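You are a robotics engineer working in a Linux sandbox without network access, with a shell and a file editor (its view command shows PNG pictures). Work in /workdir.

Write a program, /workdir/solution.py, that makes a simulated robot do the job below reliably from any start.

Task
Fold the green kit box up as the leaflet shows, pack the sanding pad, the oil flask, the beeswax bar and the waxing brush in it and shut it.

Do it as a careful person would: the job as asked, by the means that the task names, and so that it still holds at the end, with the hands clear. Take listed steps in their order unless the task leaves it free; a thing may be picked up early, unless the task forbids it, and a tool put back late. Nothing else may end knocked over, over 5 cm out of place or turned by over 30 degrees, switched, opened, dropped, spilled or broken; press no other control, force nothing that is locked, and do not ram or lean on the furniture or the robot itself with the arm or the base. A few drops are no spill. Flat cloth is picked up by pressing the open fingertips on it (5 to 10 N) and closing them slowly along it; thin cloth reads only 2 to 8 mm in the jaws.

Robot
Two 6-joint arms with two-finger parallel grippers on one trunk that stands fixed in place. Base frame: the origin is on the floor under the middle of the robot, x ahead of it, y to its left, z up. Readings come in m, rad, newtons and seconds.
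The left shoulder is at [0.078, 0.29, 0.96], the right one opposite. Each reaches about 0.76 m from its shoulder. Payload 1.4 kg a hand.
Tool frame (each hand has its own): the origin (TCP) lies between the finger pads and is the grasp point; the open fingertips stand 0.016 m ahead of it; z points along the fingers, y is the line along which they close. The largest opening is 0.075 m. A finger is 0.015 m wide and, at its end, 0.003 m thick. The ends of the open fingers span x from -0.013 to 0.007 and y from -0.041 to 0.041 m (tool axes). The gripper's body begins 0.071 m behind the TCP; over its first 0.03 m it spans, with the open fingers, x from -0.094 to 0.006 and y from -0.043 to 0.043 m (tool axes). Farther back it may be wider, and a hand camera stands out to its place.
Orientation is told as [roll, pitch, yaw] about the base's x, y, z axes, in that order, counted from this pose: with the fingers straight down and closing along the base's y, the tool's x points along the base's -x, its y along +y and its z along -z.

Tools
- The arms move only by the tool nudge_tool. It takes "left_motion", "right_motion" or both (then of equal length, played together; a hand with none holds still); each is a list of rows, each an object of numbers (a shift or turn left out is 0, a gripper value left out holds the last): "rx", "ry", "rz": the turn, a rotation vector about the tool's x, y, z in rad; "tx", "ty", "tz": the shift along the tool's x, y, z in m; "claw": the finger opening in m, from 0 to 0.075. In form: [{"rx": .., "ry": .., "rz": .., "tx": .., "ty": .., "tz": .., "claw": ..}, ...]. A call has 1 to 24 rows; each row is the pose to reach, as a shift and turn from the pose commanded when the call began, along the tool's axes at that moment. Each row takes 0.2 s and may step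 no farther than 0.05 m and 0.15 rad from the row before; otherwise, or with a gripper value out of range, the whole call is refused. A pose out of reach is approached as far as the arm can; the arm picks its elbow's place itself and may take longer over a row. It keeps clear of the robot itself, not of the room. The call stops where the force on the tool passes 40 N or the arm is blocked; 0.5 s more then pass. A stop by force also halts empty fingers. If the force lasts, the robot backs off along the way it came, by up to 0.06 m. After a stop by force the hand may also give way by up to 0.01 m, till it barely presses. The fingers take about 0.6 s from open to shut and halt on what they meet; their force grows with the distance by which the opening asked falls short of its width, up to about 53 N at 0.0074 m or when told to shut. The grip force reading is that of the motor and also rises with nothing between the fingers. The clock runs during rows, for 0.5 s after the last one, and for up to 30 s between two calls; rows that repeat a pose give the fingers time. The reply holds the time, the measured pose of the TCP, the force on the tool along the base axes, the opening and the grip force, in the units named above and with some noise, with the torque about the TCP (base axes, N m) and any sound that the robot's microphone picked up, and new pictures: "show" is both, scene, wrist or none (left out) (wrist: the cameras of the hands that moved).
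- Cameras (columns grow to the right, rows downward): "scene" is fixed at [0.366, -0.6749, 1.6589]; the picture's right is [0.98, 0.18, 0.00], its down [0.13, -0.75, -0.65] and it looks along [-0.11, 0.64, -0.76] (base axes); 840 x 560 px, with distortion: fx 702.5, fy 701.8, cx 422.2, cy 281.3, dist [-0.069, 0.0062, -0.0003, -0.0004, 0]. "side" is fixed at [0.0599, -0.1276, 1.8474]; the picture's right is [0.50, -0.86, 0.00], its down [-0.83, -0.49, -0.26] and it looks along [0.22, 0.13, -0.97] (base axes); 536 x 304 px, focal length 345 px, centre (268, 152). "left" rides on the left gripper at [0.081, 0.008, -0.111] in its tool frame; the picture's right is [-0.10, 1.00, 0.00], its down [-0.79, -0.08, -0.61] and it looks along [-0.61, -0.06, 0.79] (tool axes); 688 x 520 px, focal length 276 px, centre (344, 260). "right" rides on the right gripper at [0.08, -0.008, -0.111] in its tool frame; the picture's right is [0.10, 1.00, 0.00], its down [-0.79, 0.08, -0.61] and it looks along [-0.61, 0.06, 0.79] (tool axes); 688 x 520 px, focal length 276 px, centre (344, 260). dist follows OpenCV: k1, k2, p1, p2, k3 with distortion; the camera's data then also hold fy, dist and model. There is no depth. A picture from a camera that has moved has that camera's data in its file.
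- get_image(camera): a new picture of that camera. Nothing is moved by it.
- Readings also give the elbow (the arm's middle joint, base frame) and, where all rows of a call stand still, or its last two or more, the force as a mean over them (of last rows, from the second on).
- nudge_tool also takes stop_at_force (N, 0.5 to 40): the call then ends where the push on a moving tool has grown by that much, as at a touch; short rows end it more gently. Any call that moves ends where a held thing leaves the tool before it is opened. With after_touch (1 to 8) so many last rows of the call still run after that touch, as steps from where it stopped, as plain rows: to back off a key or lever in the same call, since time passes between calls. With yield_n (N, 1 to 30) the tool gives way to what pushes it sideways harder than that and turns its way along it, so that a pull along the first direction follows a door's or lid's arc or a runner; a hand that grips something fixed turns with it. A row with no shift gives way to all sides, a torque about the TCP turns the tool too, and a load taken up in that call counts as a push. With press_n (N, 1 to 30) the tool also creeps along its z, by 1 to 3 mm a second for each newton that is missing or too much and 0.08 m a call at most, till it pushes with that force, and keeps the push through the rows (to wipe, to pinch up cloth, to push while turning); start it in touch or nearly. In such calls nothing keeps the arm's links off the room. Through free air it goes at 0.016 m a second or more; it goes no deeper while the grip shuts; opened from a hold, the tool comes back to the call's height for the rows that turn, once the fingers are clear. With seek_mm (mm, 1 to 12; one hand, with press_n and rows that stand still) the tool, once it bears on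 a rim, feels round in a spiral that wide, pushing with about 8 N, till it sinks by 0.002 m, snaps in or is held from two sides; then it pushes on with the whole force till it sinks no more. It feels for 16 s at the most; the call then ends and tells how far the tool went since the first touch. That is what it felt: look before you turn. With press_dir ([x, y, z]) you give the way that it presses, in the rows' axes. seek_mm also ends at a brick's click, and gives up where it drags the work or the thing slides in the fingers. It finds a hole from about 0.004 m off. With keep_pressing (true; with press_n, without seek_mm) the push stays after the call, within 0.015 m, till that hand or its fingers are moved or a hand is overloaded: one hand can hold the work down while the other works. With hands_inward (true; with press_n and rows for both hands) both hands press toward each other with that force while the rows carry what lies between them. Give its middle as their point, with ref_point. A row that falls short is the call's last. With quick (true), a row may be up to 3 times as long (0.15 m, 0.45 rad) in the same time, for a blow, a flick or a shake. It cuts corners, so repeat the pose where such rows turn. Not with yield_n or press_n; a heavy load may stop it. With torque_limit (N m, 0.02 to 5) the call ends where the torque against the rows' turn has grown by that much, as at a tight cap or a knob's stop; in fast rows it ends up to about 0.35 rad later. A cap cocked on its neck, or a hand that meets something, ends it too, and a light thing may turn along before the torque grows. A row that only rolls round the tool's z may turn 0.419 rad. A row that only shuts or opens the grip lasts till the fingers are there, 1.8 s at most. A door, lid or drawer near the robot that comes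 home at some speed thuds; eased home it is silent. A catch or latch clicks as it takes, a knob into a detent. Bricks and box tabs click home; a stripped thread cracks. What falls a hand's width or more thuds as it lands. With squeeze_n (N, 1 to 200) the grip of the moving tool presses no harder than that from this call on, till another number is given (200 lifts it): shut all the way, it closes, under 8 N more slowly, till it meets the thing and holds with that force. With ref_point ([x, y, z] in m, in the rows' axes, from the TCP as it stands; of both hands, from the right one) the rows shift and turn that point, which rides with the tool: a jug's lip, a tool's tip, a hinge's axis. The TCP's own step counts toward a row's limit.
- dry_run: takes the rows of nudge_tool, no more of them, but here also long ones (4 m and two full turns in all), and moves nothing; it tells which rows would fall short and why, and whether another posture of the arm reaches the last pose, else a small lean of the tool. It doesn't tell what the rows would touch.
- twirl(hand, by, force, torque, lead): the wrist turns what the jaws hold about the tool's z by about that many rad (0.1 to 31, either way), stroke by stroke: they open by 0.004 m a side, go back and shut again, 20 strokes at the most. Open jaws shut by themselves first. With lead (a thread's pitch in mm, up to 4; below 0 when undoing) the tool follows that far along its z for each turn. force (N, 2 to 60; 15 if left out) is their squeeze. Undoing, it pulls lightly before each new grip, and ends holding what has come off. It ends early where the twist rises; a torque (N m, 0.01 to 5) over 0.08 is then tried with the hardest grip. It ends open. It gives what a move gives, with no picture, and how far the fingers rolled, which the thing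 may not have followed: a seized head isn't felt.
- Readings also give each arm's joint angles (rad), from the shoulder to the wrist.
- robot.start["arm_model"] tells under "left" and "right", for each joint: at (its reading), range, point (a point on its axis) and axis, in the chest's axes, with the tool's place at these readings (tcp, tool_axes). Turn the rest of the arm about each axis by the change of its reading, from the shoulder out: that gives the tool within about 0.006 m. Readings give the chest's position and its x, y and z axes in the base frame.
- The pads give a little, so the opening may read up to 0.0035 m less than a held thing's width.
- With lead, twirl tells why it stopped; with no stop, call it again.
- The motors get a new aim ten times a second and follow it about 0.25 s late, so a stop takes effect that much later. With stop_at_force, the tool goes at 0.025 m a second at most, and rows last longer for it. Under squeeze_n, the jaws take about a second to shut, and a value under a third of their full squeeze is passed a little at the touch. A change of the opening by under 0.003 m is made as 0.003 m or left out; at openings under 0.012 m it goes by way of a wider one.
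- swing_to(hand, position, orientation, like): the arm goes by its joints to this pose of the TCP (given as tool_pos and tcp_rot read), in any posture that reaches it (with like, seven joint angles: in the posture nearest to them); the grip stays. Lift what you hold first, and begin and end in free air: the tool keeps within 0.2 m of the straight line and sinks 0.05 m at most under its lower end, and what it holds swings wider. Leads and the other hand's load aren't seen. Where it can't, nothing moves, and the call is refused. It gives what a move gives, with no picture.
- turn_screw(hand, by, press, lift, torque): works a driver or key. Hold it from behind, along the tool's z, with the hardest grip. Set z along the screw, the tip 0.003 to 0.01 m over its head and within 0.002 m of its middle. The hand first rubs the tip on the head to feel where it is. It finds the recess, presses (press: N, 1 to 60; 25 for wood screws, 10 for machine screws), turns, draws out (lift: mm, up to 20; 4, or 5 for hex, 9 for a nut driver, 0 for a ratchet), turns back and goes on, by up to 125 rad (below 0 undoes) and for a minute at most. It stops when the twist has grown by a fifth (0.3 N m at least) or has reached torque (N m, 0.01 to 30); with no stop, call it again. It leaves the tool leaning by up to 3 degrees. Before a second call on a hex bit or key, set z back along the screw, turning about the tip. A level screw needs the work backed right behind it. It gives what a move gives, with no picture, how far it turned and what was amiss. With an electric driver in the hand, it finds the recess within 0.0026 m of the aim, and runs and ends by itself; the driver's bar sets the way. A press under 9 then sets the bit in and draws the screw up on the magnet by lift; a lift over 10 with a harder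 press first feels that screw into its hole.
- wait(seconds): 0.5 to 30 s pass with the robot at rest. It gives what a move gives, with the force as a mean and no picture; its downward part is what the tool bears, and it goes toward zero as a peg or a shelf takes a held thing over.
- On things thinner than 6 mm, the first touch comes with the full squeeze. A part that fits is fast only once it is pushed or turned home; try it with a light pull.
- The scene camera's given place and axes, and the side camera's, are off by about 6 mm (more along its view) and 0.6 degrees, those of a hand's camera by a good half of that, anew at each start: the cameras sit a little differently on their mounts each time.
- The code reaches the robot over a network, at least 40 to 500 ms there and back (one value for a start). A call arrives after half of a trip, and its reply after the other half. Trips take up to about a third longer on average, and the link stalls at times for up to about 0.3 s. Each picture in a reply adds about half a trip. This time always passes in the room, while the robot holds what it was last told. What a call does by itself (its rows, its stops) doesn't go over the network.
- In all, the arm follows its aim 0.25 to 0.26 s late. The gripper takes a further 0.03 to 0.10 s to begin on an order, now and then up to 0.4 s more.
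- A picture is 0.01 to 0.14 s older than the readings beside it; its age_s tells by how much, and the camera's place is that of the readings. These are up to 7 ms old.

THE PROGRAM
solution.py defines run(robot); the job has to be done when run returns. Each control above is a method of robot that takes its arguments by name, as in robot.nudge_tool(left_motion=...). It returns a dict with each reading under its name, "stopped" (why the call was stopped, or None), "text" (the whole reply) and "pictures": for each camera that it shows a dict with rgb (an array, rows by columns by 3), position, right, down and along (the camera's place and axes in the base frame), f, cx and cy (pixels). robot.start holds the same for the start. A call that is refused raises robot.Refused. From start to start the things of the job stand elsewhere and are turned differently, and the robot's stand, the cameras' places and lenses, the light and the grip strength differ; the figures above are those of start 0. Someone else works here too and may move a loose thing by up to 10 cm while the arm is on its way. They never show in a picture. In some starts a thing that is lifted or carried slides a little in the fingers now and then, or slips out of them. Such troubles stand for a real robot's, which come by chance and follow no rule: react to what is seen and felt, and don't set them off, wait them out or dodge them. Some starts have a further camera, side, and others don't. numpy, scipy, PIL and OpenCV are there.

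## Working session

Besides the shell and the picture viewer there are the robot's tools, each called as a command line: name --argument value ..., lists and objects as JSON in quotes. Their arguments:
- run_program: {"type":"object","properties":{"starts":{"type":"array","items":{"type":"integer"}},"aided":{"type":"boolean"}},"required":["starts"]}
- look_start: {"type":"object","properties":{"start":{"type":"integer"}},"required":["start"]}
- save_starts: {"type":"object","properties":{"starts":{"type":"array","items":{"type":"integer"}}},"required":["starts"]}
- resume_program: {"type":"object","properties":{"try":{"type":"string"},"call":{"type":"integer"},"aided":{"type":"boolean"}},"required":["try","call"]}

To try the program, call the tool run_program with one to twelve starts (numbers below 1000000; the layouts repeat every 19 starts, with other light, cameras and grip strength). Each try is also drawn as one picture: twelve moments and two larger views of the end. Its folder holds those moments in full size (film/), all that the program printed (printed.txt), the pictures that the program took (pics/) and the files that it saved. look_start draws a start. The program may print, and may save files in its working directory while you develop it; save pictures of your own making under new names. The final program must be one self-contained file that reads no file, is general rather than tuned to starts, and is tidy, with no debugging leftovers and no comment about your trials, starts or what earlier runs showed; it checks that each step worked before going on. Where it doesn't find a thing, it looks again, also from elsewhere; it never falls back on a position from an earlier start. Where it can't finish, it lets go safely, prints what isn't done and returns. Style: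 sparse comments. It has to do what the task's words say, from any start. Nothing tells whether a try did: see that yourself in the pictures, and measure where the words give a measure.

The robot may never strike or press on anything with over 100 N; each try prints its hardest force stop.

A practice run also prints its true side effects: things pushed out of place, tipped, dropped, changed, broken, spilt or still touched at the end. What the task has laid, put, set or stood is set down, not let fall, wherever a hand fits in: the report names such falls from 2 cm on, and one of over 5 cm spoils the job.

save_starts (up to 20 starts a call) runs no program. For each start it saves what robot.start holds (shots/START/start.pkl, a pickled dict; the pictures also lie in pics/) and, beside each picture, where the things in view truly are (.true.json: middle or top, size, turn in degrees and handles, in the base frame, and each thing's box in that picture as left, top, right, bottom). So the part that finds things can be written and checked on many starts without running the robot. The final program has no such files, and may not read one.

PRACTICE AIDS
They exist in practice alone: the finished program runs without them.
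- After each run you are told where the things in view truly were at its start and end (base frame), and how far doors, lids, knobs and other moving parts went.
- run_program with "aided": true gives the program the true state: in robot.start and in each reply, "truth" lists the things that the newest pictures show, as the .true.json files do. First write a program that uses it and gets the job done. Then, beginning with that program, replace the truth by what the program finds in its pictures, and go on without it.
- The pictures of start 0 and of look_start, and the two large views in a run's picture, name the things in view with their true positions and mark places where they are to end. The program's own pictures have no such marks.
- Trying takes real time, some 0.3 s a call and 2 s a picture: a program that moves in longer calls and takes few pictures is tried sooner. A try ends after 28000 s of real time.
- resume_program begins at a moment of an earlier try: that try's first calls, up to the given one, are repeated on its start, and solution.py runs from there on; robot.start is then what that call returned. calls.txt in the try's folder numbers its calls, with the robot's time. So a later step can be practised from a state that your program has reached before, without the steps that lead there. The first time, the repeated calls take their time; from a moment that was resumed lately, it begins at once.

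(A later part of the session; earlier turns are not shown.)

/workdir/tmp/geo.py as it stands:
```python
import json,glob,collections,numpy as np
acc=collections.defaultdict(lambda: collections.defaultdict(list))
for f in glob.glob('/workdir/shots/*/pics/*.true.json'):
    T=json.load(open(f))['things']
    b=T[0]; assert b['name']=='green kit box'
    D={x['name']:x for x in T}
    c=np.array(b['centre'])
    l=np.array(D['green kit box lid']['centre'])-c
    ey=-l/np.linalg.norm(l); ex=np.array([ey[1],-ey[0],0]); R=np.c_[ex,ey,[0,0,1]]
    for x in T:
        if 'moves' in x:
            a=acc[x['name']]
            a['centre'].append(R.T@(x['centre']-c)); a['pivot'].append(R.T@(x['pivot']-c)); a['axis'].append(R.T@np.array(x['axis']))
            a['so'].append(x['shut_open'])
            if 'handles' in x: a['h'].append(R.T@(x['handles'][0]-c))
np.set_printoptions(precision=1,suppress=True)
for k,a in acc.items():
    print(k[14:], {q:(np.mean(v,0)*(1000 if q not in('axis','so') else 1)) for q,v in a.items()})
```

```bash
cd /workdir; cat src/kin.py src/arm.py src/box.py src/geo.py src/survey.py
```

```text
import re
from contextlib import suppress
from itertools import product

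import numpy as np
import cv2
from scipy.ndimage import map_coordinates
from scipy.spatial import ConvexHull
from scipy.spatial.distance import cdist
from scipy.spatial.transform import Rotation as Rot

HANDS = ('left', 'right')
EX, EY, EZ = np.eye(3)
DOWN = np.diag([-1.0, 1.0, -1.0])
rad, deg = np.radians, np.degrees


def unit(v):
    v = np.asarray(v, float)
    return v / np.linalg.norm(v)


def expm(w):
    return cv2.Rodrigues(np.asarray(w, float))[0]


def logm(R):
    return Rot.from_matrix(R).as_rotvec()


def frame(R=np.eye(3), p=(0, 0, 0)):
    T = np.eye(4)
    T[:3, :3], T[:3, 3] = R, p
    return T


def inv(T):
    return frame(T[:3, :3].T, -T[:3, :3].T @ T[:3, 3])


def apply(T, pts):
    return np.asarray(pts, float) @ T[:3, :3].T + T[:3, 3]


def wrap(a):
    return (a + np.pi) % (2 * np.pi) - np.pi


# ---------------------------------------------------------------- arm kinematics
# joints: base yaw, shoulder, elbow, wrist pitch, wrist yaw, roll
UPPER, FORE, FORE_BEND, WRIST = 0.264, 0.2523, 0.2417, 0.074
TOOL_OFFSET = np.array([0.044, 0.0, 0.1667])
Q_LOW = np.array([-2.55, -1.53, 0.27, -1.535, -1.535, -2.059])
Q_HIGH = np.array([2.55, 2.05, 3.05, 1.535, 1.535, 2.059])
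BASES = {'left': np.array([0.06, 0.3, 0.96]), 'right': np.array([0.06, -0.3, 0.96])}


def chain(hand, q):
    """The tool's pose, and a point and the axis of each joint."""
    R = expm(EZ * q[0])
    side = R[:, 1]
    pts = [BASES[hand], BASES[hand] + 0.02 * R[:, 0]]
    pts.append(pts[1] + UPPER * (R @ [np.sin(q[1]), 0, np.cos(q[1])]))
    a = q[1] + q[2] - FORE_BEND
    pts.append(pts[2] + FORE * (R @ [np.sin(a), 0, np.cos(a)]))
    R = R @ expm(EY * (q[1] + q[2] + q[3]))
    pts += 2 * [pts[3] + WRIST * R[:, 2]]
    axes = [EZ, side, side, side, R[:, 0]]
    R = R @ expm(EX * q[4]) @ expm(EZ * q[5])
    axes.append(R[:, 2])
    return frame(R, pts[4] + R @ TOOL_OFFSET), np.array(pts), np.array(axes)


def fk(hand, q):
    return chain(hand, q)[0]


def ik(hand, T):
    """Joint angles of a tool pose, and the length by which the arm falls short (below 0: to spare)."""
    R = T[:3, :3]
    w = T[:3, 3] - R @ TOOL_OFFSET - BASES[hand]
    yaw = np.arctan2(w[1], w[0])
    L = expm(-EZ * yaw) @ R
    pitch = np.arctan2(L[0, 2], L[2, 2]) % (2 * np.pi)
    swing = -np.arcsin(np.clip(L[1, 2], -1, 1))
    roll = np.arctan2(L[1, 0], L[1, 1])
    r = np.hypot(w[0], w[1]) - 0.02 - WRIST * np.sin(pitch)
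    h = w[2] - WRIST * np.cos(pitch)
    d = np.hypot(r, h)
    bend = np.arccos(np.clip((d * d - UPPER ** 2 - FORE ** 2) / (2 * UPPER * FORE), -1, 1))
    shoulder = np.arctan2(r, h) - np.arctan2(FORE * np.sin(bend), UPPER + FORE * np.cos(bend))
    elbow = bend + FORE_BEND
    return np.array([yaw, shoulder, elbow, pitch - shoulder - elbow, swing, roll]), d - UPPER - FORE


def jacobian(hand, q):
    T, pts, axes = chain(hand, q)
    return np.vstack([np.cross(axes, T[:3, 3] - pts).T, axes.T])


def read_pose(reply, hand):
    return frame(Rot.from_euler('xyz', reply[hand + '_tcp_rot']).as_matrix() @ DOWN, reply[hand + '_tool_pos'])


# ---------------------------------------------------------------- true arm pose from the readings
FRICTION = np.array([4.5, 12.0, 10.0, 7.5, 7.5, 7.0]) / 1000
STIFFNESS = np.array([75.0, 75.0, 80.0, 14.0, 12.0, 10.0])
BACKLASH = np.array([3.4, 0.7, 0.3, 0.3, 0.8, 0.7]) / 1000
# joint offsets, sag per N m, base turn and shift, camera turn and shift
PRIOR_MEAN = np.r_[np.zeros(6), 0.001, 0.001, 0.01, 0.01, np.zeros(12)]
PRIOR_SD = np.r_[[0.015] * 3, [0.045] * 3, 0.001, 0.0015, 0.005, 0.008, [0.006] * 3, [0.003] * 3, [0.005] * 3, [0.003] * 3]
TIP_Z = 0.016
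MOST_OFFSET = 0.18  # an arm that lags its aim by much more counts as blocked


def gravity_torques(hand, q):
    T, pts, axes = chain(hand, q)
    mass = np.array([1.47, 0.98, 0.47, 0.4, 0.9])
    at = np.array([(pts[1] + pts[2]) / 2, (pts[2] + pts[3]) / 2, pts[3], pts[4], apply(T, [-0.044, 0, -0.11])])
    out = []
    for j in range(1, 5):
        lever = mass[j - 1:] @ (at[j - 1:] - pts[j])
        out.append(9.81 * (lever[0] * axes[j][1] - lever[1] * axes[j][0]))
    return np.array(out)


class Arm:
    def __init__(self, hand, start):
        self.hand = hand
        self.x = PRIOR_MEAN.copy()
        self.mount = inv(read_pose(start, hand)) @ cam_pose(start['pictures'][hand])
        self.resync(start)
        self.read(start)

    def resync(self, reply):
        self.cmd = read_pose(reply, self.hand)
        self.aim = self.spring = ik(self.hand, self.cmd)[0]
        self.way, self.bias, self.fade, self.strain = np.zeros((4, 6))

    def read(self, reply):
        self.q = ik(self.hand, read_pose(reply, self.hand))[0]
        self.lag = np.tanh((ik(self.hand, self.cmd)[0] - self.q) / 0.004)
        self.width = reply[self.hand + '_width']
        self.grip = reply[self.hand + '_grip_force']
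        self.force = np.array(reply.get(self.hand + '_mean force', reply[self.hand + '_wrist_force']))

    def true_pose(self, q, lag, x=None, load=None):
        x = self.x if x is None else x
        load = gravity_torques(self.hand, q) if load is None else load
        return frame(expm(x[10:13]), x[13:16]) @ fk(self.hand, q + x[:6] + np.r_[0, x[6:10] * load, 0] - BACKLASH * lag)

    def camera_mount(self, x=None):
        x = self.x if x is None else x
        return self.mount @ frame(expm(x[16:19]), x[19:22])

    @property
    def pose(self):
        return self.true_pose(self.q, self.lag)

    @property
    def goal(self):
        return self.true_pose(self.aim, np.zeros(6))

    def joints_for(self, T):
        x = self.x
        q, short = ik(self.hand, inv(frame(expm(x[10:13]), x[13:16])) @ T)
        return q - x[:6] - np.r_[0, x[6:10] * gravity_torques(self.hand, q), 0], short

    def command(self, step):
        """The pose to command so that the soft joints come to the step's pose, or push from there with its force."""
        q, short = self.joints_for(step.T)
        if short > 0.02 or (q < Q_LOW - 0.15).any() or (q > Q_HIGH + 0.15).any():
            raise Setback(f'a pose is out of the {self.hand} arm\'s reach')
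        self.bias = np.where(np.abs(self.bias) > np.abs(self.fade), self.bias - self.fade, 0)
        offsets = self.bias + self.yielding(q, step.push, step.point)
        offsets = offsets / max(1.0, np.abs(offsets).max() / MOST_OFFSET)
        spring, self.strain = q + offsets, offsets * STIFFNESS
        self.way = np.clip(self.way + (spring - self.spring) / 0.004, -1, 1)
        self.aim, self.spring = q, spring
        return fk(self.hand, np.clip(spring + (FRICTION + BACKLASH) * self.way, Q_LOW, Q_HIGH))

    def yielding(self, q, force, point):
        return self.levers(q, point) @ force / STIFFNESS

    def levers(self, q, point=(0, 0, TIP_Z)):
        T, pts, axes = chain(self.hand, q)
        return np.cross(axes, apply(T, point) - pts)

    def load(self, offsets):
        """The force at the fingertips that goes with these deflections of the joints."""
        return np.linalg.lstsq(self.levers(self.q) / (FRICTION * STIFFNESS)[:, None], offsets / FRICTION, rcond=None)[0]

    def make_up(self, gain, limit):
        self.bias = self.bias + gain * (self.aim - self.q + BACKLASH * self.lag)
        self.bias *= min(1.0, limit / (np.linalg.norm(self.load(self.bias)) + 1e-9))

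    def rows(self, targets):
        out = []
        for T, claw in targets:
            D = inv(self.cmd) @ T
            out.append(dict(zip(('tx', 'ty', 'tz', 'rx', 'ry', 'rz'), map(float, np.r_[D[:3, 3], logm(D[:3, :3])]))))
            if claw is not None:
                out[-1]['claw'] = float(np.clip(claw, 0, OPEN))
        self.cmd = targets[-1][0]
        return out


def between(A, B, t):
    return frame(A[:3, :3] @ expm(logm(A[:3, :3].T @ B[:3, :3]) * t), A[:3, 3] + (B[:3, 3] - A[:3, 3]) * t)


def line(A, B, step=0.03, turn=0.12):
    n = int(max(np.linalg.norm(B[:3, 3] - A[:3, 3]) / step, np.linalg.norm(logm(A[:3, :3].T @ B[:3, :3])) / turn)) + 1
    return [between(A, B, (i + 1) / n) for i in range(n)]


def tool(z, x=None, y=None):
    """Tool axes with z along z and with x or y as near as can be to the given way."""
    z = unit(z)
    x = np.cross(y, z) if x is None else np.asarray(x, float)
    x = unit(x - z * (x @ z))
    return np.c_[x, np.cross(z, x), z]


def at_point(R, point, own=(0, 0, TIP_Z)):
    """The tool pose with axes R that puts the hand's own point at the given point."""
    return frame(R, np.asarray(point, float) - R @ np.asarray(own, float))


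# ---------------------------------------------------------------- the box
# Flat, in mm: the base's middle is the origin, the front wall lies toward +y and the lid toward -y.
TABLE = 0.74
CARD = 0.003


def panel_table():
    """For each panel: its parent, a point of its crease, the way it runs from there, and its outline."""
    def rect(x0, x1, y0, y1):
        return [(x0, y0), (x1, y0), (x1, y1), (x0, y1)]
    wing = [(87.1, -134), (96, -136), (105.5, -142.3), (114.5, -152.8), (123.3, -166.5), (131.8, -183), (131.8, -242.4), (87.1, -259.5)]
    ear = [(95, 70.8), (142.6, 70.8), (142.6, 112), (132.7, 131), (95, 131)]
    table = {
        'base': (None, (0, 0), (1, 0), rect(-91.5, 91.5, -74.1, 74.1)),
        'front wall': ('base', (0, 74.1), (0, 1), rect(-92.8, 92.8, 74.1, 127)),
        'wall top': ('front wall', (0, 127), (0, 1), rect(-88.8, 88.8, 127, 134)),
        'inner wall': ('wall top', (0, 134), (0, 1), [(-88.6, 134), (88.6, 134), (85.3, 186), (-85.3, 186)]),
        'back wall': ('base', (0, -74.1), (0, -1), rect(-91.8, 91.8, -127.1, -74.1)),
        'lid': ('back wall', (0, -127.1), (0, -1), rect(-87.3, 87.3, -264.9, -127.1)),
        'flap': ('lid', (0, -264.9), (0, -1), [(-82, -264.9), (82, -264.9), (71.5, -309.4), (-71.5, -309.4)])}
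    for s, name in ((1, 'left'), (-1, 'right')):
        table[name + ' side'] = ('base', (91.5 * s, 0), (s, 0), rect(91.5 * s, 144.6 * s, -72.2, 72.2))
        table[name + ' wing'] = ('lid', (87.1 * s, -212), (s, 0), [(x * s, y) for x, y in wing])
        for t, end in ((1, 'front'), (-1, 'back')):
            table[f'{name} {end} ear'] = (name + ' side', (118.8 * s, 70.8 * t), (0, t), [(x * s, y * t) for x, y in ear])
    return table


class Panel:
    """Its own frame lies in the crease, x running out along the card and z out of its inner face."""

    def __init__(self, parent, pivot, out, outline):
        self.parent = parent
        self.flat = frame(np.c_[[*out, 0], [-out[1], out[0], 0], EZ], np.r_[pivot, 1.5] / 1000)
        self.outline = apply(inv(self.flat), np.c_[outline, np.full(len(outline), 1.5)] / 1000)
        self.low, self.high = self.outline.min(0) - EZ * CARD / 2, self.outline.max(0) + EZ * CARD / 2
        self.length, self.width = self.high[0], self.high[1] - self.low[1]


PANELS = {name: Panel(*entry) for name, entry in panel_table().items()}
LINKS = {name: inv(PANELS[p.parent].flat) @ p.flat if p.parent else p.flat for name, p in PANELS.items()}


def bend(angle):
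    c, s = np.cos(rad(angle)), np.sin(rad(angle))
    return frame([[c, 0, -s], [0, 1, 0], [s, 0, c]])


def kept_angle(angle):
    """What a crease keeps of a fold."""
    return max(0.0, 0.56 * (angle - 12), 0.65 * angle - 14.4)


class Box:
    def __init__(self, pose, angles=None):
        self.pose, self.angles = pose, dict(angles or dict.fromkeys(PANELS, 0.0))
        self.frames = {}
        for name, panel in PANELS.items():
            self.frames[name] = self.frames.get(panel.parent, pose) @ LINKS[name] @ bend(self.angles[name])

    def folded(self, angles):
        return Box(self.pose, {**self.angles, **angles})

    def moved(self, pose):
        return Box(pose, self.angles)

    def crease(self, name):
        return self.frames[PANELS[name].parent] @ LINKS[name]

    def gaps(self, spheres, names=PANELS):
        out = np.full(len(spheres), 1.0)
        for name in names:
            F, panel = self.frames[name], PANELS[name]
            p = (spheres[:, :3] - F[:3, 3]) @ F[:3, :3]
            out = np.minimum(out, np.linalg.norm(p - np.clip(p, panel.low, panel.high), axis=1))
        return out - spheres[:, 3]


# ---------------------------------------------------------------- shapes of the hands
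OPEN = 0.075
# a finger from its tip back, in mm: z, the x of its sloping back, its thickness; its front is at x = 7
PROFILE = np.array([(16, -3, 1.5), (-13, -25, 6), (-36, -48, 14), (-55, -92, 21), (-71, -92, 21)])


def finger_at(z):
    return [np.interp(-z, -PROFILE[:, 0], PROFILE[:, i]) for i in (1, 2)]


def finger_spheres():
    out = []
    for z in (15, 9, 2, -6, -15, -25, -37, -50, -64):
        back, thick = finger_at(z)
        out += [(x, thick / 2, z, thick / 2) for x in np.linspace(back + thick / 4, 7 - thick / 2, int((7 - back) / max(thick, 9)) + 2)]
    return np.array(out) / 1000


def finger_edges():
    out = []
    for z in np.arange(16, -56, -1.5):
        back, thick = finger_at(z)
        out += [(x, y, z) for x in (7, back) for y in (0, thick)]
    return np.array(out) / 1000


FINGER, EDGES = finger_spheres(), finger_edges()
BODY = np.array([(x, y, -86, 19) for x in (-80, -56, -32, -8) for y in (-29, 0, 29)] + [(-44, 0, z, 32) for z in (-115, -140, -165, -190)]
                + [(x, 0, -123, 9) for x in (0, 15, 30, 45, 60)] + [(86, 0, -120, 24)]) / 1000
# how far each sphere of an arm lies behind the fingertips
SETBACK = np.r_[np.tile(TIP_Z - FINGER[:, 2], 2), TIP_Z - BODY[:, 2], np.full(14, 0.3)]


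def arm_spheres(hand, T, width, q):
    own = np.vstack([(FINGER + [0, width / 2, 0, 0]) * [1, s, 1, 1] for s in (1, -1)] + [BODY])
    _, pts, axes = chain(hand, q)
    links = [np.r_[pts[4] + 0.06 * s * axes[4], 0.04] for s in (1, -1)] + [np.r_[pts[3], 0.05]]
    links += [np.r_[a + (b - a) * t, 0.045] for a, b, n in ((pts[3], pts[2], 6), (pts[2], pts[1], 5)) for t in np.arange(1, n + 1) / n]
    return np.vstack([np.c_[apply(T, own[:, :3]), own[:, 3]], links])


def gaps_between(A, B):
    return (cdist(A[:, :3], B[:, :3]) - B[:, 3]).min(1) - A[:, 3]


def gaps_to_block(spheres, F, low, high):
    p = (spheres[:, :3] - F[:3, 3]) @ F[:3, :3]
    return np.linalg.norm(p - np.clip(p, low, high), axis=1) - spheres[:, 3]


def turn(axis, degrees):
    return expm(np.asarray(axis, float) * rad(degrees))


def shifted(T, by):
    return frame(T[:3, :3], T[:3, 3] + by)


# ---------------------------------------------------------------- getting to know the place
def find_box(rig, pictures):
    sight = rig.sight
    sight.locate([(picture, sight.camera(picture.camera)) for picture in pictures])
    return max([sight.fit(picture) for picture in sorted(pictures, key=lambda picture: picture.camera in HANDS)])


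def find_leaflet(rig, pictures):
    """The pose of the leaflet, from the line along which table turns into paper; None if that isn't seen."""
    cell, length = 0.004, 105
    near = rig.box.pose[0, 3] + 0.05
    grid = np.stack(np.meshgrid(np.arange(0, 0.3, cell), np.arange(-0.45, 0.45, cell), [0], indexing='ij'), -1)[:, :, 0]
    best = (0.08, None)
    for yaw in range(-12, 13):
        F = frame(turn(EZ, yaw), (near, rig.box.pose[1, 3], TABLE))
        votes, weights = 0, 0.2
        for picture in pictures:
            uv = picture.project(rig.sight.camera(picture.camera), apply(F, grid.reshape(-1, 3))).reshape(*grid.shape[:2], 2)
            red, green, blue = (sample(picture.rgb[..., i], uv) + 5 for i in range(3))
            pale, clear = blue / np.maximum(red, green), sample(picture.clear, uv)
            weight = clear[4:] * clear[:-4] * (1 if picture.camera == 'scene' else 0.3)
            votes += weight * np.clip(np.minimum(np.log(blue[4:] / blue[:-4]), 2 * (pale[4:] - pale[:-4])), -0.1, 0.3)
            weights += weight
        score = cv2.blur(votes / weights, (length, 3), borderType=cv2.BORDER_CONSTANT) * (1 - grid[2:-2, :, 0])
        i, j = np.unravel_index(score.argmax(), score.shape)
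        if score[i, j] > best[0]:
            best = score[i, j], frame(turn(EZ, yaw) @ turn(EY, 33), apply(F, grid[i + 2, j]))
    return best[1]


def viewing(hand, target, option):
    swing, lean, roll, distance = option
    way = BASES[hand] - target
    R = turn(EZ, deg(np.arctan2(way[1], way[0])) + swing) @ turn(EY, lean) @ turn(EZ, 180 - swing + roll) @ DOWN
    return at_point(R, target, (-0.01, 0, distance))


def calibrate(rig, hand):
    """The hand looks at the blank in several postures, which shows how far its readings are off."""
    s = 1 if hand == 'left' else -1
    for spot, wish in (((0, -0.03), (0, 0, 0)), ((0, -0.08), (-50 * s, 35, -70 * s)), ((0, -0.03), (0, 35, 0)), ((0, 0), (55 * s, 35, 80 * s)), ((0, -0.03), (0, 12, 95 * s))):
        target = apply(rig.box.pose, (*spot, 0))
        options = [(((np.array(change) / (25, 10, 25, 0.03)) ** 2).sum(), np.r_[wish, 0.11] + change)
                   for change in product((0, 25, -25), (0, 10, 20), (0, 25, -25), (0, 0.04))]
        option, _ = rig.choose(hand, options, lambda o: [Step(viewing(hand, target, o), OPEN)], rig.spheres(other(hand)), 12, True)
        if option is not None:
            rig.travel(hand, viewing(hand, target, option), OPEN)
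            rig.look(hand)
```

```bash
cd /workdir; cat src/eye.py src/items.py
```

```text
# ---------------------------------------------------------------- pictures
GREEN = 0.09


def cam_pose(data):
    u, _, v = np.linalg.svd(np.c_[data['right'], data['down'], data['along']])
    return frame(u @ v, data['position'])


class Picture:
    def __init__(self, camera, data):
        self.camera = camera
        self.focal = np.array([data['f'], data.get('fy', data['f'])])
        self.centre = np.array([data['cx'], data['cy']]) - 0.5
        self.dist = np.array(data.get('dist', np.zeros(5)), float)
        self.rgb = cv2.GaussianBlur(np.asarray(data['rgb'], np.float32), (0, 0), 0.7)
        red, green, blue = self.rgb.transpose(2, 0, 1)
        self.green = (green - np.maximum(red, 0.85 * blue)) / (cv2.GaussianBlur(green + red, (0, 0), 5) + 10)
        self.clear = np.ones(self.green.shape, np.float32)

    def project(self, C, pts):
        q = (np.asarray(pts) - C[:3, 3]) @ C[:3, :3]
        x, y = (q[:, :2] / np.maximum(q[:, 2:], 1e-3)).T
        r2, k = np.minimum(x * x + y * y, 2.0), self.dist
        scale = 1 + k[0] * r2 + k[1] * r2 * r2
        return np.c_[x * scale + 2 * k[2] * x * y + k[3] * (r2 + 2 * x * x), y * scale + k[2] * (r2 + 2 * y * y) + 2 * k[3] * x * y] * self.focal + self.centre

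    def on_plane(self, C, uv, z):
        flat = cv2.undistortPoints(((np.asarray(uv, float) - self.centre) / self.focal).reshape(-1, 1, 2), np.eye(3), self.dist)[:, 0]
        rays = np.c_[flat, np.ones(len(flat))] @ C[:3, :3].T
        return C[:3, 3] + rays * ((z - C[2, 3]) / np.minimum(rays[:, 2], -1e-6))[:, None]

    def hide(self, C, spheres, margin):
        depth = (spheres[:, :3] - C[:3, 3]) @ C[:3, 2]
        reach = np.linalg.norm(spheres[:, :3] - C[:3, 3], axis=1)
        for uv, r, d, far in zip(self.project(C, spheres[:, :3]), spheres[:, 3] + margin, depth, reach):
            if d > max(1.2 * r, 0.4 * far):
                cv2.circle(self.clear, tuple(int(a) for a in uv), int(self.focal[0] * r * far / d / np.sqrt(d * d - r * r)) + 1, 0, -1)


def sample(image, uv, outside=0.0):
    return map_coordinates(image, [uv[..., 1], uv[..., 0]], order=1, cval=outside)


# ---------------------------------------------------------------- the box's edges in a picture
NAMES = list(PANELS)
SLOTS = [np.array([(32 * s, 65.5), (32 * s, 69.8), (68.3 * s, 69.8), (68.3 * s, 65.5)]) / 1000 for s in (1, -1)]


def within(outline, point):
    return cv2.pointPolygonTest(np.float32(outline[:, :2]), (float(point[0]), float(point[1])), False) >= 0


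def cut_edges():
    """Points along the card's cut edges, their outward directions (both in their panel's frame) and their panels."""
    flats = [apply(panel.flat, panel.outline) for panel in PANELS.values()]
    found = []
    for index, outline in list(enumerate(flats)) + [(0, np.c_[slot, np.full(4, CARD / 2)]) for slot in SLOTS]:
        own, hole = inv(PANELS[NAMES[index]].flat), outline is not flats[index]
        for a, b in zip(outline, np.roll(outline, -1, 0)):
            length = np.linalg.norm(b - a)
            out = np.cross(b - a, EZ) / length
            out *= -1 if within(outline, (a + b) / 2 + 0.0005 * out) != hole else 1
            for t in np.linspace(0.004, length - 0.004, int(length / 0.006)):
                p = a + (b - a) * t / length
                tab = NAMES[index] == 'inner wall' and out[1] > 0.9 and 0.031 < abs(p[0]) < 0.069
                if hole or not (tab or any(within(flat, p + 0.0012 * out) for flat in flats)):
                    found.append((apply(own, p), own[:3, :3] @ out, index))
    return map(np.array, zip(*found))


def lineage(name):
    return [] if name is None else lineage(PANELS[name].parent) + [name]


EDGE_AT, EDGE_OUT, EDGE_PANEL = cut_edges()
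CARRIES = np.array([[hinge in lineage(name) for hinge in NAMES[1:]] for name in NAMES])
HULLS = [ConvexHull(panel.outline[:, :2]).equations for panel in PANELS.values()]


def first_hit(box, eye, pts, owner):
    """How far along the rays to the points (1: at the point) they meet a panel other than their own."""
    hit = np.full(len(pts), np.inf)
    for index, F in enumerate(box.frames.values()):
        start, rays = (eye - F[:3, 3]) @ F[:3, :3], (pts - eye) @ F[:3, :3]
        t = (np.sign(start[2]) * CARD / 3 - start[2]) / (rays[:, 2] + 1e-12)
        inside = ((start[:2] + t[:, None] * rays[:, :2]) @ HULLS[index][:, :2].T + HULLS[index][:, 2]).max(1) < 0
        hit = np.where(inside & (t > 0) & (owner != index), np.minimum(hit, t), hit)
    return hit


def visible_edges(picture, C, box, panels=None):
    """Where green card should end in the picture: the points, their pixels, the outward directions there, and their panels."""
    pick = np.isin(EDGE_PANEL, [NAMES.index(name) for name in panels or NAMES])
    owner, eye = EDGE_PANEL[pick], C[:3, 3]
    F = np.array(list(box.frames.values()))[owner]
    pts = np.einsum('nij,nj->ni', F[:, :3, :3], EDGE_AT[pick]) + F[:, :3, 3]
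    out = np.einsum('nij,nj->ni', F[:, :3, :3], EDGE_OUT[pick])
    face = F[:, :3, 2] * np.sign(((eye - pts) * F[:, :3, 2]).sum(1))[:, None]
    pts += face * CARD / 2
    uv = picture.project(C, pts)
    along = picture.project(C, pts + 0.001 * np.cross(out, face)) - uv
    across = np.c_[along[:, 1], -along[:, 0]] / (np.linalg.norm(along, axis=1)[:, None] + 1e-9)
    per_mm = ((picture.project(C, pts + 0.001 * out) - uv) * across).sum(1)
    across *= np.sign(per_mm)[:, None]
    cut = ((picture.project(C, pts - CARD * face) - uv) * across).sum(1)
    step = out * np.minimum(0.002 / (np.abs(per_mm) + 1e-9), 0.01)[:, None]
    seen = (first_hit(box, eye, pts - step, owner) > 1) & (np.abs(per_mm) > 0.2) & (np.linalg.norm(along, axis=1) > 0.15)
    seen &= (first_hit(box, eye, pts + step, owner) > np.where(cut > 1.3, 1, 99)) & ((pts - eye) @ C[:3, 2] > 0.03)
    seen &= (sample(picture.clear, uv + 4 * across) > 0.99) & (sample(picture.clear, uv - 4 * across) > 0.99)
    return pts[seen], uv[seen], across[seen], owner[seen]


def find_edges(picture, uv, across, reach):
    """The offset from each pixel, within its reach, at which the green ends; NaN where it doesn't."""
    offsets = np.arange(-int(np.max(reach, initial=0)) - 2.5, int(np.max(reach, initial=0)) + 3, 0.5)
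    at = uv[:, None] + offsets[:, None] * across[:, None]
    green = sample(picture.green, at)
    drop = (green[:, :-4] - green[:, 4:]) * (green[:, :-4] > GREEN / 2) * (green[:, 4:] < 0.7 * green[:, :-4]) * (sample(picture.clear, at[:, 4:]) > 0.99)
    share = np.abs(offsets[2:-2]) / (np.reshape(reach, (-1, 1)) + 0.5)
    best = np.clip((np.minimum(drop, 0.12 + 0.1 * drop) * (1 - 0.5 * share) * (share <= 1)).argmax(1), 3, len(offsets) - 8)
    rows = np.arange(len(uv))[:, None]
    peak = (green[:, :-4] - green[:, 4:])[rows, best[:, None] + np.arange(-3, 4)].clip(1e-3) ** 3
    offset = offsets[2:-2][best] + peak @ np.arange(-1.5, 2, 0.5) / peak.sum(1)
    return np.where(drop[rows[:, 0], best] > 0.05, offset, np.nan)


def support(picture, box):
    """By how much the picture bears out a box of this shape."""
    C = box.pose @ picture.view
    pts, uv, across, _ = visible_edges(picture, C, box)
    spread = 0.7 + 0.0015 * picture.focal[0] / ((pts - C[:3, 3]) @ C[:3, 2])
    miss = find_edges(picture, uv, across, 2 * spread + 1)
    return (np.nan_to_num(np.exp(-0.5 * (miss / spread) ** 2)) - 0.35).sum()


def edge_slopes(picture, C, box, pts, across, owner, tipped):
    """How the edges shift in the picture with the camera's pose, the box's pose and its folds."""
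    q = (pts - C[:3, 3]) @ C[:3, :3]
    own = np.c_[across, -(across * q[:, :2]).sum(1) / q[:, 2]] * picture.focal[0] / q[:, 2:]
    world = own @ C[:3, :3].T
    F = np.array(list(box.frames.values()))[1:]
    folds = -np.einsum('nhi,hi->nh', np.cross(pts[:, None] - F[:, :3, 3], world[:, None]), F[:, :3, 1]) * (CARRIES[owner] * 1 - tipped * (np.array(NAMES[1:]) == 'back wall')) * rad(1)
    return np.c_[np.cross(own, q), -own, world[:, :2], np.cross(pts - box.pose[:3, 3], world)[:, 2], folds]


def fingertip(picture, uv):
    """The pixel of a fingertip that stands out against the green near uv, or None."""
    zoom, half = 4, 16
    grid = np.stack(np.meshgrid(*2 * [np.arange(-half, half, 1 / zoom)]), -1) + uv
    green = sample(picture.green, grid)
    around = np.median(green[:6 * zoom])
    count, parts = cv2.connectedComponents(np.uint8(green < (around + np.percentile(green[-3 * zoom:], 10)) / 2))
    if around < GREEN or count != 2 or not parts[-1].any() or parts[0].any() or parts[:half * zoom, [0, -1]].any():
        return None
    top = parts.any(1).argmax()
    return np.array([grid[top:top + 2 * zoom][parts[top:top + 2 * zoom] > 0][:, 0].mean(), grid[top, 0, 1]])


def twist(v):
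    return frame(expm(v[:3]), v[3:6])


def box_at(v, tipped):
    """Tipped: the lid lies on the table, and what the back wall's crease has kept lifts the tray."""
    pose, angles = frame(expm(EZ * v[2]), (v[0], v[1], TABLE)), dict(zip(NAMES, np.r_[0, v[3:]]))
    return Box(pose @ LINKS['back wall'] @ bend(-angles['back wall'] * tipped) @ inv(LINKS['back wall']), angles)


class Sight:
    """One running estimate of both arms' calibration, the fixed cameras' mounts, and the box's pose and folds."""
    PARTS = {'left': slice(0, 22), 'right': slice(22, 44), 'scene': slice(44, 50), 'side': slice(50, 56)}
    BOX = 56
    tipped = False

    def __init__(self, arms, pictures):
        self.arms = arms
        self.mounts = {name: cam_pose(data) for name, data in pictures.items() if name not in HANDS}
        self.x = np.r_[PRIOR_MEAN, PRIOR_MEAN, np.zeros(12 + 2 + len(NAMES))]
        self.cov = np.diag(np.r_[PRIOR_SD, PRIOR_SD, ([0.008] * 3 + [0.006, 0.006, 0.012]) * 2, 0.02, 0.02, 0.06, np.full(len(NAMES) - 1, 0.1)] ** 2)
        self.known = None, None
        for hand in HANDS:
            arms[hand].x = self.x[self.PARTS[hand]]

    @property
    def box(self):
        key = np.r_[self.x[self.BOX:], self.tipped]
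        if not np.array_equal(self.known[0], key):
            self.known = key, box_at(key[:-1], self.tipped)
        return self.known[1]

    def expect(self, angles, doubt=3.0):
        for name, angle in angles.items():
            i = self.BOX + 2 + NAMES.index(name)
            self.x[i], self.cov[i], self.cov[:, i] = angle, 0, 0
            self.cov[i, i] = doubt ** 2

    def doubt(self, names, by):
        i = [self.BOX + 2 + NAMES.index(name) for name in names]
        self.cov[i, i] += by ** 2

    def loosen(self, shift):
        self.cov[self.BOX:self.BOX + 3, self.BOX:self.BOX + 3] += np.diag([1, 1, 50]) * shift ** 2

    def drift(self, hand):
        """A new posture brings errors of its own."""
        i = self.PARTS[hand].start + np.arange(10, 16)
        self.cov[i, i] += np.repeat([0.0006, 0.0005], 3) ** 2

    def camera(self, name, x=None):
        x = (self.x if x is None else x)[self.PARTS[name]]
        if name not in HANDS:
            return self.mounts[name] @ twist(x)
        arm = self.arms[name]
        return arm.true_pose(arm.q, arm.lag, x) @ arm.camera_mount(x)

    def slopes(self, name, measure):
        base = measure(self.x)
        out = np.zeros((len(base), len(self.x)))
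        for i in np.arange(len(self.x))[self.PARTS[name]]:
            out[:, i] = (measure(self.x + 1e-5 * (np.arange(len(self.x)) == i)) - base) / 1e-5
        return out

    def prepare(self, name, data):
        picture, C = Picture(name, data), self.camera(name)
        for hand, arm in self.arms.items():
            spheres = arm_spheres(hand, arm.pose, arm.width, arm.q)
            picture.hide(C, spheres[SETBACK < 0.1] if hand == name else spheres, 0.005 if hand == name else 0.015)
        picture.shake = 0.05
        if name in HANDS:
            picture.clear[345:, 140:580] = 0
            picture.shake = 0.4 + 0.4 * np.linalg.norm(self.arms[name].strain)
        return picture

    def see_fingers(self, picture):
        arm = self.arms[picture.camera]
        for side in (1, -1) if arm.width > 0.03 else (0,) if arm.width < 0.001 else ():
            def pixel(x):
                return picture.project(arm.camera_mount(x[self.PARTS[arm.hand]]), [APEX + [0, side * (arm.width / 2 + APEX_Y), 0]])[0]
            uv = fingertip(picture, pixel(self.x))
            if uv is not None:
                H, miss = self.slopes(arm.hand, pixel), uv - pixel(self.x)
                weight = np.linalg.inv(H @ self.cov @ H.T + np.eye(2))
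                if miss @ weight @ miss < 14:
                    self.x += self.cov @ H.T @ weight @ miss
                    self.cov -= self.cov @ H.T @ weight @ H @ self.cov

    def fit(self, picture, panels=None, commit=True):
        """Lays the box's edges onto the picture; where most of them are found there, the estimate takes that up."""
        C0 = self.camera(picture.camera)

        def offset(x):
            D = inv(C0) @ self.camera(picture.camera, x)
            return np.r_[logm(D[:3, :3]), D[:3, 3]]
        H = np.vstack([self.slopes(picture.camera, offset), np.eye(len(self.x))[self.BOX:]])
        prior = H @ self.cov @ H.T
        prior[:6, :6] += np.diag(np.repeat([0.004, 0.001], 3) * picture.shake) ** 2
        z, info = np.zeros(len(H)), np.linalg.inv(prior)
        for scale in 3 * 0.62 ** np.arange(8):
            C, box = C0 @ twist(z), box_at(self.x[self.BOX:] + z[6:], self.tipped)
            pts, uv, across, owner = visible_edges(picture, C, box, panels)
            if len(pts) < 15:
                return 0.0
            J = edge_slopes(picture, C, box, pts, across, owner, self.tipped)
            reach = np.clip(scale * np.sqrt(((J @ prior) * J).sum(1)), 3, 60)
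            miss = find_edges(picture, uv, across, reach)
            ok = np.isfinite(miss)
            noise = 1.0 + 0.0005 * picture.focal[0] / ((pts[ok] - C[:3, 3]) @ C[:3, 2])
            goal = miss[ok] + J[ok] @ z
            for width in (0.6, 0.3, 0.2):
                weight = 1 / (noise ** 2 + (0.3 * reach[ok]) ** 2) / (1 + ((goal - J[ok] @ z) / (width * reach[ok] + 0.5 * noise)) ** 2) ** 2
                cov = np.linalg.inv(info + (J[ok].T * weight) @ J[ok])
                z = cov @ (J[ok].T * weight) @ goal
        found = (np.abs(goal - J[ok] @ z) < noise).sum() / len(pts)
        picture.view = inv(box_at(self.x[self.BOX:] + z[6:], self.tipped).pose) @ C0 @ twist(z)
        if found > 0.6 and commit:
            gain = self.cov @ H.T @ info
            self.x += gain @ z
            self.cov -= gain @ (prior - cov) @ gain.T
            self.cov = (self.cov + self.cov.T) / 2
        return found

    def settle(self, pictures, choices):
        """Of each choice of guesses at some folds, takes up the one that the pictures bear out best. False if they don't show the box."""
        doubtful = {name for guesses in choices for name in guesses[0]}
        still = [name for name in NAMES if not doubtful & set(lineage(name))]
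        pictures = [picture for picture in pictures if self.fit(picture, still, commit=False) > 0.6]
        for guesses in choices if pictures else ():
            box = self.box
            self.scores = [sum(support(picture, box.folded(guess)) for picture in pictures)
                           - min(2.0, sum(abs(angle - box.angles[name]) for name, angle in guess.items()) / 15) for guess in guesses]
            self.expect(guesses[np.argmax(self.scores)], 2.5)
        for picture in pictures:
            self.fit(picture)
        return bool(pictures)

    def locate(self, pictures):
        """Searches the whole table for the box, folded as it is thought to be."""
        cell, pad = 0.005, 70
        xs, ys = np.arange(-pad, 110 + pad) * cell + 0.15, np.arange(-pad, 170 + pad) * cell - 0.3
        box = self.box.moved(np.eye(4))
        pts = np.vstack([apply(box.frames[name], [(x, y, 0) for x in np.arange(p.low[0] + 0.004, p.high[0], 0.02) for y in np.arange(p.low[1] + 0.004, p.high[1], 0.02)
                                                 if within(p.outline, (x, y))]) for name, p in PANELS.items()])
        level = np.round(pts[:, 2] / 0.015).astype(int)
        layers = {}
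        for k in set(level):
            grid = np.stack(np.meshgrid(xs, ys, [TABLE + CARD + 0.015 * k], indexing='ij'), -1).reshape(-1, 3)
            votes = [sample(np.clip(picture.green / GREEN - 1, -1, 0.5) * picture.clear, picture.project(C, grid)) * (0.4 if picture.camera in HANDS else 1)
                     for picture, C in pictures]
            layers[k] = sum(votes).reshape(len(xs), len(ys))
        best = (-np.inf,)
        for yaw in rad(np.arange(0, 360, 3)):
            cells = np.round(pts @ expm(EZ * yaw).T / cell).astype(int) + pad
            score = sum(layers[k][i:i + 110, j:j + 170] for k, (i, j, _) in zip(level, cells))
            i, j = np.unravel_index(score.argmax(), score.shape)
            best = max(best, (score[i, j], xs[pad + i], ys[pad + j], yaw))
        self.x[self.BOX:self.BOX + 3] = best[1:]
        self.loosen(0.012)


APEX, APEX_Y = np.array([0.004, 0, TIP_Z]), 0.0024


# ---------------------------------------------------------------- the things to pack
def block(x0, x1, half, z0, z1):
    return np.array(list(product((x0, x1), (-half, half), (z0, z1)))) / 1000


class Item:
    """Its frame lies under its middle, x along it. Its looks are coloured blocks, drawn one over the other; the last one is sought first."""

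    def __init__(self, size, looks, middle=0.0):
        self.length, self.width, self.height = np.array(size) / 1000
        self.high = np.array([self.length / 2, self.width / 2, self.height])
        self.low = self.high * [-1, -1, 0]
        self.looks, self.middle = looks, middle


ITEMS = {'sanding pad': Item((66, 40, 18), [('blue', block(-33, 33, 20, 0, 18))]),
         'oil flask': Item((71, 36, 19), [('black', block(22, 35, 7, 3, 16)), ('brown', block(-35, 20, 17.5, 2, 18)), ('white', block(-28, 12, 11.5, 19, 19))], -0.006),
         'beeswax bar': Item((60, 34, 18), [('yellow', block(-30, 30, 17, 0, 18))]),
         'waxing brush': Item((68, 28, 19), [('red', block(-34, 34, 14, 9, 19))])}


def ramp(x, a, b):
    return np.clip((x - a) / (b - a), 0, 1)


def colours(picture):
    """How well each pixel matches each colour, judged against the table's wood."""
    red, green, blue = np.log(picture.rgb + 8).transpose(2, 0, 1)
    u, v, light = red - green - 0.14, blue - green + 0.12, green - 5.07
    wood = (np.hypot(u, v) < 0.12) & (light > -0.5)
    if wood.sum() > 2000:
        u, v, light = (x - np.median(x[wood]) for x in (u, v, light))
    return {'blue': ramp(v, 0.26, 0.42) * ramp(-u, 0.18, 0.3),
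            'yellow': ramp(-v, 0.22, 0.42) * ramp(np.abs(u - 0.05), 0.32, 0.22),
            'red': ramp(u, 0.24, 0.44),
            'brown': ramp(u, 0.04, 0.16) * ramp(-light, 0.15, 0.45),
            'white': ramp(v - u, 0.06, 0.18) * ramp(light, -0.2, 0.05) * ramp(np.hypot(u + 0.14, v - 0.13), 0.28, 0.18),
            'black': ramp(-light, 0.5, 0.9) * ramp(u, -0.45, -0.3)}


def ground(box, eye, ray):
    """The frame, where the ray meets it, of what a thing seen along the ray lies on."""
    for name in ('lid', 'back wall', 'base'):
        F = box.frames[name] @ frame(p=EZ * CARD / 2)
        point = eye + ray * ((F[:3, 3] - eye) @ F[:3, 2] + 0.012) / (ray @ F[:3, 2]) - 0.012 * F[:3, 2]
        if F[2, 2] > 0.7 and within(PANELS[name].outline, apply(inv(F), point)):
            return frame(F[:3, :3], point)
    return frame(p=eye + ray * (TABLE + 0.012 - eye[2]) / ray[2] - 0.012 * EZ)


def match_item(picture, C, item, F, shades):
    """Lays the item's looks onto the picture near the frame F. Gives how well they fit, from 0 to 1, and the pose."""
    around = picture.project(C, apply(F, block(-65, 65, 65, 0, 20)))
    (x0, y0), (x1, y1) = np.clip([around.min(0), around.max(0)], 0, picture.clear.shape[::-1]).astype(int)
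    clear = picture.clear[y0:y1, x0:x1]
    gains = [0 * clear] + [(2 * shades[colour][y0:y1, x0:x1] - 0.8) * clear for colour, _ in item.looks]

    def pose(v):
        return F @ frame(turn(EZ, v[2]), (v[0], v[1], 0))

    def outlines(v):
        return [cv2.convexHull(np.int32(8 * (picture.project(C, apply(pose(v), corners)) - (x0, y0)))) for _, corners in item.looks]

    def drawn(v):
        mask = np.zeros(clear.shape, np.uint8)
        for i, outline in enumerate(outlines(v)):
            cv2.fillConvexPoly(mask, outline, i + 1, shift=3)
        return mask

    def score(v):
        return np.choose(drawn(v), gains).sum()

    best = max((np.array([*-turn(EZ, yaw)[:2, 0] * item.middle, yaw]) for yaw in range(0, 360, 20)), key=score)
    for scale in (4, 4, 2, 2, 1, 1, 0.5):
        best = max(best + np.vstack([np.zeros(3), np.eye(3), -np.eye(3)]) * scale * (0.001, 0.001, 2), key=score)
    mask = drawn(best) > 0
    area = max(mask.sum(), sum(cv2.contourArea(outline) for outline in outlines(best)[:2]) / 64, 1)
    near, far = (cv2.dilate(np.uint8(mask), np.ones(2 * [int(np.sqrt(area) * by) + 3])) for by in (0.15, 0.5))
    spill = max(shades[colour][y0:y1, x0:x1][far > near].sum() for colour, _ in item.looks[-2:])
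    return (score(best) / 1.2 - spill) / area, pose(best)


def spot_items(sight, picture, names):
    """For each of these items, the best match in the picture: its fit, the pixels to a metre there, and its pose."""
    C, shades, found = sight.camera(picture.camera), colours(picture), {}
    for name in names:
        item = ITEMS[name]
        colour, corners = item.looks[-1]
        _, _, stats, centres = cv2.connectedComponentsWithStats(np.uint8(cv2.blur(shades[colour], (3, 3)) * picture.clear > 0.45))
        for size, uv in zip(stats[1:, 4], centres[1:]):
            ray = unit(picture.on_plane(C, uv, TABLE)[0] - C[:3, 3])
            if size < 20 or ray[2] > -0.3:
                continue
            F = ground(sight.box, C[:3, 3], ray)
            expected = cv2.contourArea(cv2.convexHull(np.float32(picture.project(C, apply(F, corners)))))
            if 0.3 < size / expected < 2.2 and 0.14 < F[0, 3] < 0.95 and abs(F[1, 3]) < 0.65:
                fit, pose = match_item(picture, C, item, F, shades)
                if fit > found.get(name, (0.4,))[0]:
                    found[name] = fit, picture.focal[0] / np.linalg.norm(pose[:3, 3] - C[:3, 3]), pose
    return found
```

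```bash
cd /workdir; cat sum.sh tr.sh res.sh; cat tmp/lab.py tmp/off.py tmp/batch.py tmp/b1.py; grep -h MARK runs/042_start12/log.txt | cut -c1-150; wc -l sim.py
```

```text
#!/bin/bash
# overview of a run without the traces
for d in /workdir/runs/$1*; do echo "== $(basename $d)"; grep -v "^   [0-9]\|holder\|STOP call\|^  [0-9]* look" $d/log.txt | sed -E 's/fw=(89|9.) wt=8. iw=9. //g; s/[lr]s=(89|9.) //g; s/[lr]fe=(89|90) //g; s/[lr]be=8[6-9] //g; s/ \| 0\.[0-9]+ 0\.[0-9]+ -?[0-9]+//; s/pose \[[^]]*\] -?[0-9.]+//; s/\(.(base|lid|wall top)., /(/; s/ reach 0\.[0-9]//; s/ \{\}//; s/; the commanded.*//; s/, /,/g' | cut -c1-${2:-140} | awk '/^=>/{printf " %s", $0; next} {printf "\n%s", $0}' ; echo; done
#!/bin/bash
# tr.sh RUN from to : the traces of some calls
awk -v a=$2 -v b=$3 '{n=$1+0; if($1=="=>")n=$2; if(n>0)c=n; if(c>=a&&c<=b)print}' /workdir/runs/$1/log.txt | sed -E 's/fw=(89|9.) wt=8. iw=9. //g; s/[lr]be=(8[6-9]|90) //g; s/ \| 0\.[0-9]+ 0\.[0-9]+ -?[0-9]+//; s/ +/ /g; s/\[ /[/g' | cut -c1-${4:-150}
#!/bin/bash
# res.sh RUN MARK files... : build with a saved state
f=$(ls /workdir/runs/$1*/ck_$2_*.txt); echo $f; shift 2
cd /workdir; ./mk.sh "$@"; echo "STATE = '$(cat $f)'" >> solution.py
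import sys,time,os; sys.path.insert(0,'/workdir'); os.chdir('/workdir/tmp')
import sim
for f in 'kin arm box geo eye items rig survey fold pack shut job dev'.split():
    if os.path.exists(f'/workdir/src/{f}.py'): exec(compile(open(f'/workdir/src/{f}.py').read(), f, 'exec'))
BACKLASH*=0; PRIOR_MEAN[6:10]=0; DevRig.blind=True
NOISE=dict(shift=0.0); RNG=np.random.default_rng(0)
def _look(g,*c):
    g.seen(g.robot.robot.reply()); B=g.true_pose(); g.sight.x[56:59]=B[0,3],B[1,3],np.arctan2(B[1,0],B[0,0])
    g.sight.x[56:58]+=RNG.normal(0,NOISE['shift'],2); return True
def inspect(g,choices): g.seen(g.robot.robot.reply()); g.peek(); say('=>',g.calls,g.status())
DevRig.look=_look; DevRig.snap=lambda g,*c:None; DevRig.mark=lambda g,n:say('MARK',n,g.status())
def _swing(s,hand,**k): s.cmd[hand]=read_pose({hand+'_tool_pos':k['position'],hand+'_tcp_rot':k['orientation']},hand); s.aim[hand]=ik(hand,s.cmd[hand])[0]; s.run(0.5); return s.reply()
sim.Sim.swing_to=_swing
def begin(n, most={}, **P):
    r=sim.Sim(n, **P); r.preset(most); g=DevRig(r); g.peek(); g.leaflet=frame(turn(EY,33),(sim.EDGE[n]+0.37,0.05,TABLE))
    for h in HANDS: g.travel(h,home_pose(h))
    return r,g
def save(r,g,name): pickle.dump((r,dump(g)),open(f'st_{name}.pkl','wb'))
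def load(name):
    r,d=pickle.load(open(f'st_{name}.pkl','rb')); r.touch={}; r.frames=[]; r.start=r.reply()
    return r,DevRig(r,base64.b64encode(zlib.compress(d)))
def touches(r):
    print(sorted({(a.split('_')[0] if 'finger' not in a or a.split('_')[1] in ('16',) else a, b) for a,b in r.touch if not a.endswith('_16')}))
EARS={'left side':150,'right side':150,'left front ear':170,'right front ear':170}
# offline: load a checkpoint
import sys,glob,os; os.chdir('/workdir/tmp')
for f in 'kin arm box geo eye items rig survey fold pack shut job dev'.split():
    if os.path.exists(f'/workdir/src/{f}.py'): exec(compile(open(f'/workdir/src/{f}.py').read(), f, 'exec'))
def ck(run,mark):
    g=DevRig.__new__(DevRig); restore(g, zlib.decompress(base64.b64decode(open(glob.glob(f'/workdir/runs/{run}*/ck_{mark}_*.txt')[0]).read()))); return g
def why(g,hand,steps,rival=None):
    for s in steps:
        c,q=g.reach_cost(hand,s.T); r=g.room_cost(hand,s,q,rival); print(f'  reach {c:.1f} room {r:.1f} strain {g.strain_cost(hand,s,q):.1f}',deg(q).round(),{k:round(v*1000) for k,v in g.tight.items() if v<0})
class Ideal:
    """a robot that goes exactly where it's told"""
    class Refused(Exception): pass
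    def __init__(s,g): s.g=g; s.w={h:g.arms[h].width for h in HANDS}; s.calls=0; s.rows=0
    def reply(s):
        r=dict(stopped=None,text='',time=0)
        for h,a in s.g.arms.items():
            T=fk(h,a.aim); r.update({h+'_tool_pos':T[:3,3],h+'_tcp_rot':Rot.from_matrix(T[:3,:3]@DOWN.T).as_euler('xyz'),h+'_width':s.w[h],h+"_grip_force":0,h+"_joint angles":[0]*7,h+'_wrist_force':np.zeros(3)})
        return r
    def nudge_tool(s,**k):
        s.calls+=1
        for h in HANDS:
            for w in k.get(h+'_motion') or []: s.w[h]=w.get('claw',s.w[h]) if k.get('squeeze_n',99)>20 else s.w[h]; s.rows+=1
        return s.reply()
    def wait(s,**k): return s.reply()
    def swing_to(s,**k): return s.reply()
def dry(g):
    g.robot=Ideal(g); g.look=lambda *c:1.0; g.snap=lambda *c:None; g.mark=lambda n:None; g.sounds=[]; g.record=[]
def fresh(n):
    """a rig at a start, with the box found"""
    f=f'/workdir/tmp/fresh_{n}.pkl'
    if os.path.exists(f): return restore(DevRig.__new__(DevRig),open(f,'rb').read())
    class R: start=pickle.load(open(f'/workdir/shots/{n}/start.pkl','rb')); Refused=Exception
    g=DevRig(R)
    P=[g.sight.prepare(c,d) for c,d in R.start['pictures'].items()]
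    find_box(g,P); g.leaflet=find_leaflet(g,P)
    import json
    for p in glob.glob(f'/workdir/shots/{n}/pics/*.true.json'):
        d=json.load(open(p)); g.seen(dict(text='',truth=d if isinstance(d,list) else d['things']))
    open(f,'wb').write(dump(g)); return g
exec(open('/workdir/tmp/lab.py').read())
from multiprocessing import Pool
def job(a):
    global LOG,RNG
    np.set_printoptions(precision=1, suppress=True, linewidth=170)
    tag,f,n,seed,kw=a; LOG=open(f'/workdir/tmp/b_{tag}_{seed}.txt','w'); RNG=np.random.default_rng(seed); NOISE['shift']=0.0012
    try: out=f(n,seed,**kw)
    except Trouble as e: out='TROUBLE '+str(e)[:30]
    return f'{tag} n{n} s{seed} {out}'
def batch(jobs):
    with Pool(2,maxtasksperchild=1) as p:
        for l in p.imap(job,jobs): print(l,flush=True)
def st(g): g.seen(g.robot.robot.reply()); return g.status().split('|')[0]
exec(open('/workdir/tmp/batch.py').read())
def f(n,seed,**U):
    TUNE.update(U); R=np.random.default_rng(seed); s=R.uniform(.75,1.25,3)
    r,g=begin(n,{'left side':R.uniform(156,178),'right side':R.uniform(156,178),'left front ear':170,'right front ear':170,'wall top':R.uniform(10,24),'inner wall':R.uniform(26,34)},seed=seed,strength=dict(zip(FRONT,s)))
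    a=st(g); m=[]; g.mark=lambda n:m.append(st(g))
    try: roll_front(g,ON_BASE)
    except Trouble as e: m.append('TROUBLE')
    return re.sub(r' ?[lr]fe=(8[5-9]|9[01])','',f'{s.round(2).tolist()} {r.latched} | {a} | {m}')
batch([(t,f,(12,3,9,14,15,0)[i%6],i,U) for t,U in eval(sys.argv[1]).items() for i in range(int(sys.argv[2]))])
MARK cal 26 t 49.3  | 0.417 0.144 175
MARK sides 275 t 353.5 ls=84 lfe=-10 lbe=-10 rs=83 rfe=-16 rbe=-16 | 0.419 0.146 174
MARK frontears 320 t 409.7 ls=82 lfe=86 lbe=-10 rs=77 rfe=84 rbe=-16 | 0.419 0.146 174
MARK peeled 335 t 433.0 iw=12 ls=82 lfe=85 lbe=-10 rs=77 rfe=84 rbe=-16 | 0.419 0.146 174
MARK rolled 371 t 473.2 fw=91 wt=52 iw=124 ls=87 lfe=90 lbe=-10 rs=87 rfe=90 rbe=-16 | 0.419 0.146 174
MARK tray 387 t 490.9 fw=90 wt=89 iw=91 ls=89 lfe=90 lbe=-10 rs=89 rfe=90 rbe=-16 | 0.419 0.146 175
MARK backears 439 t 565.0 fw=90 wt=88 iw=91 ls=91 lfe=90 lbe=87 rs=91 rfe=90 rbe=86 | 0.419 0.146 174
190 sim.py
```

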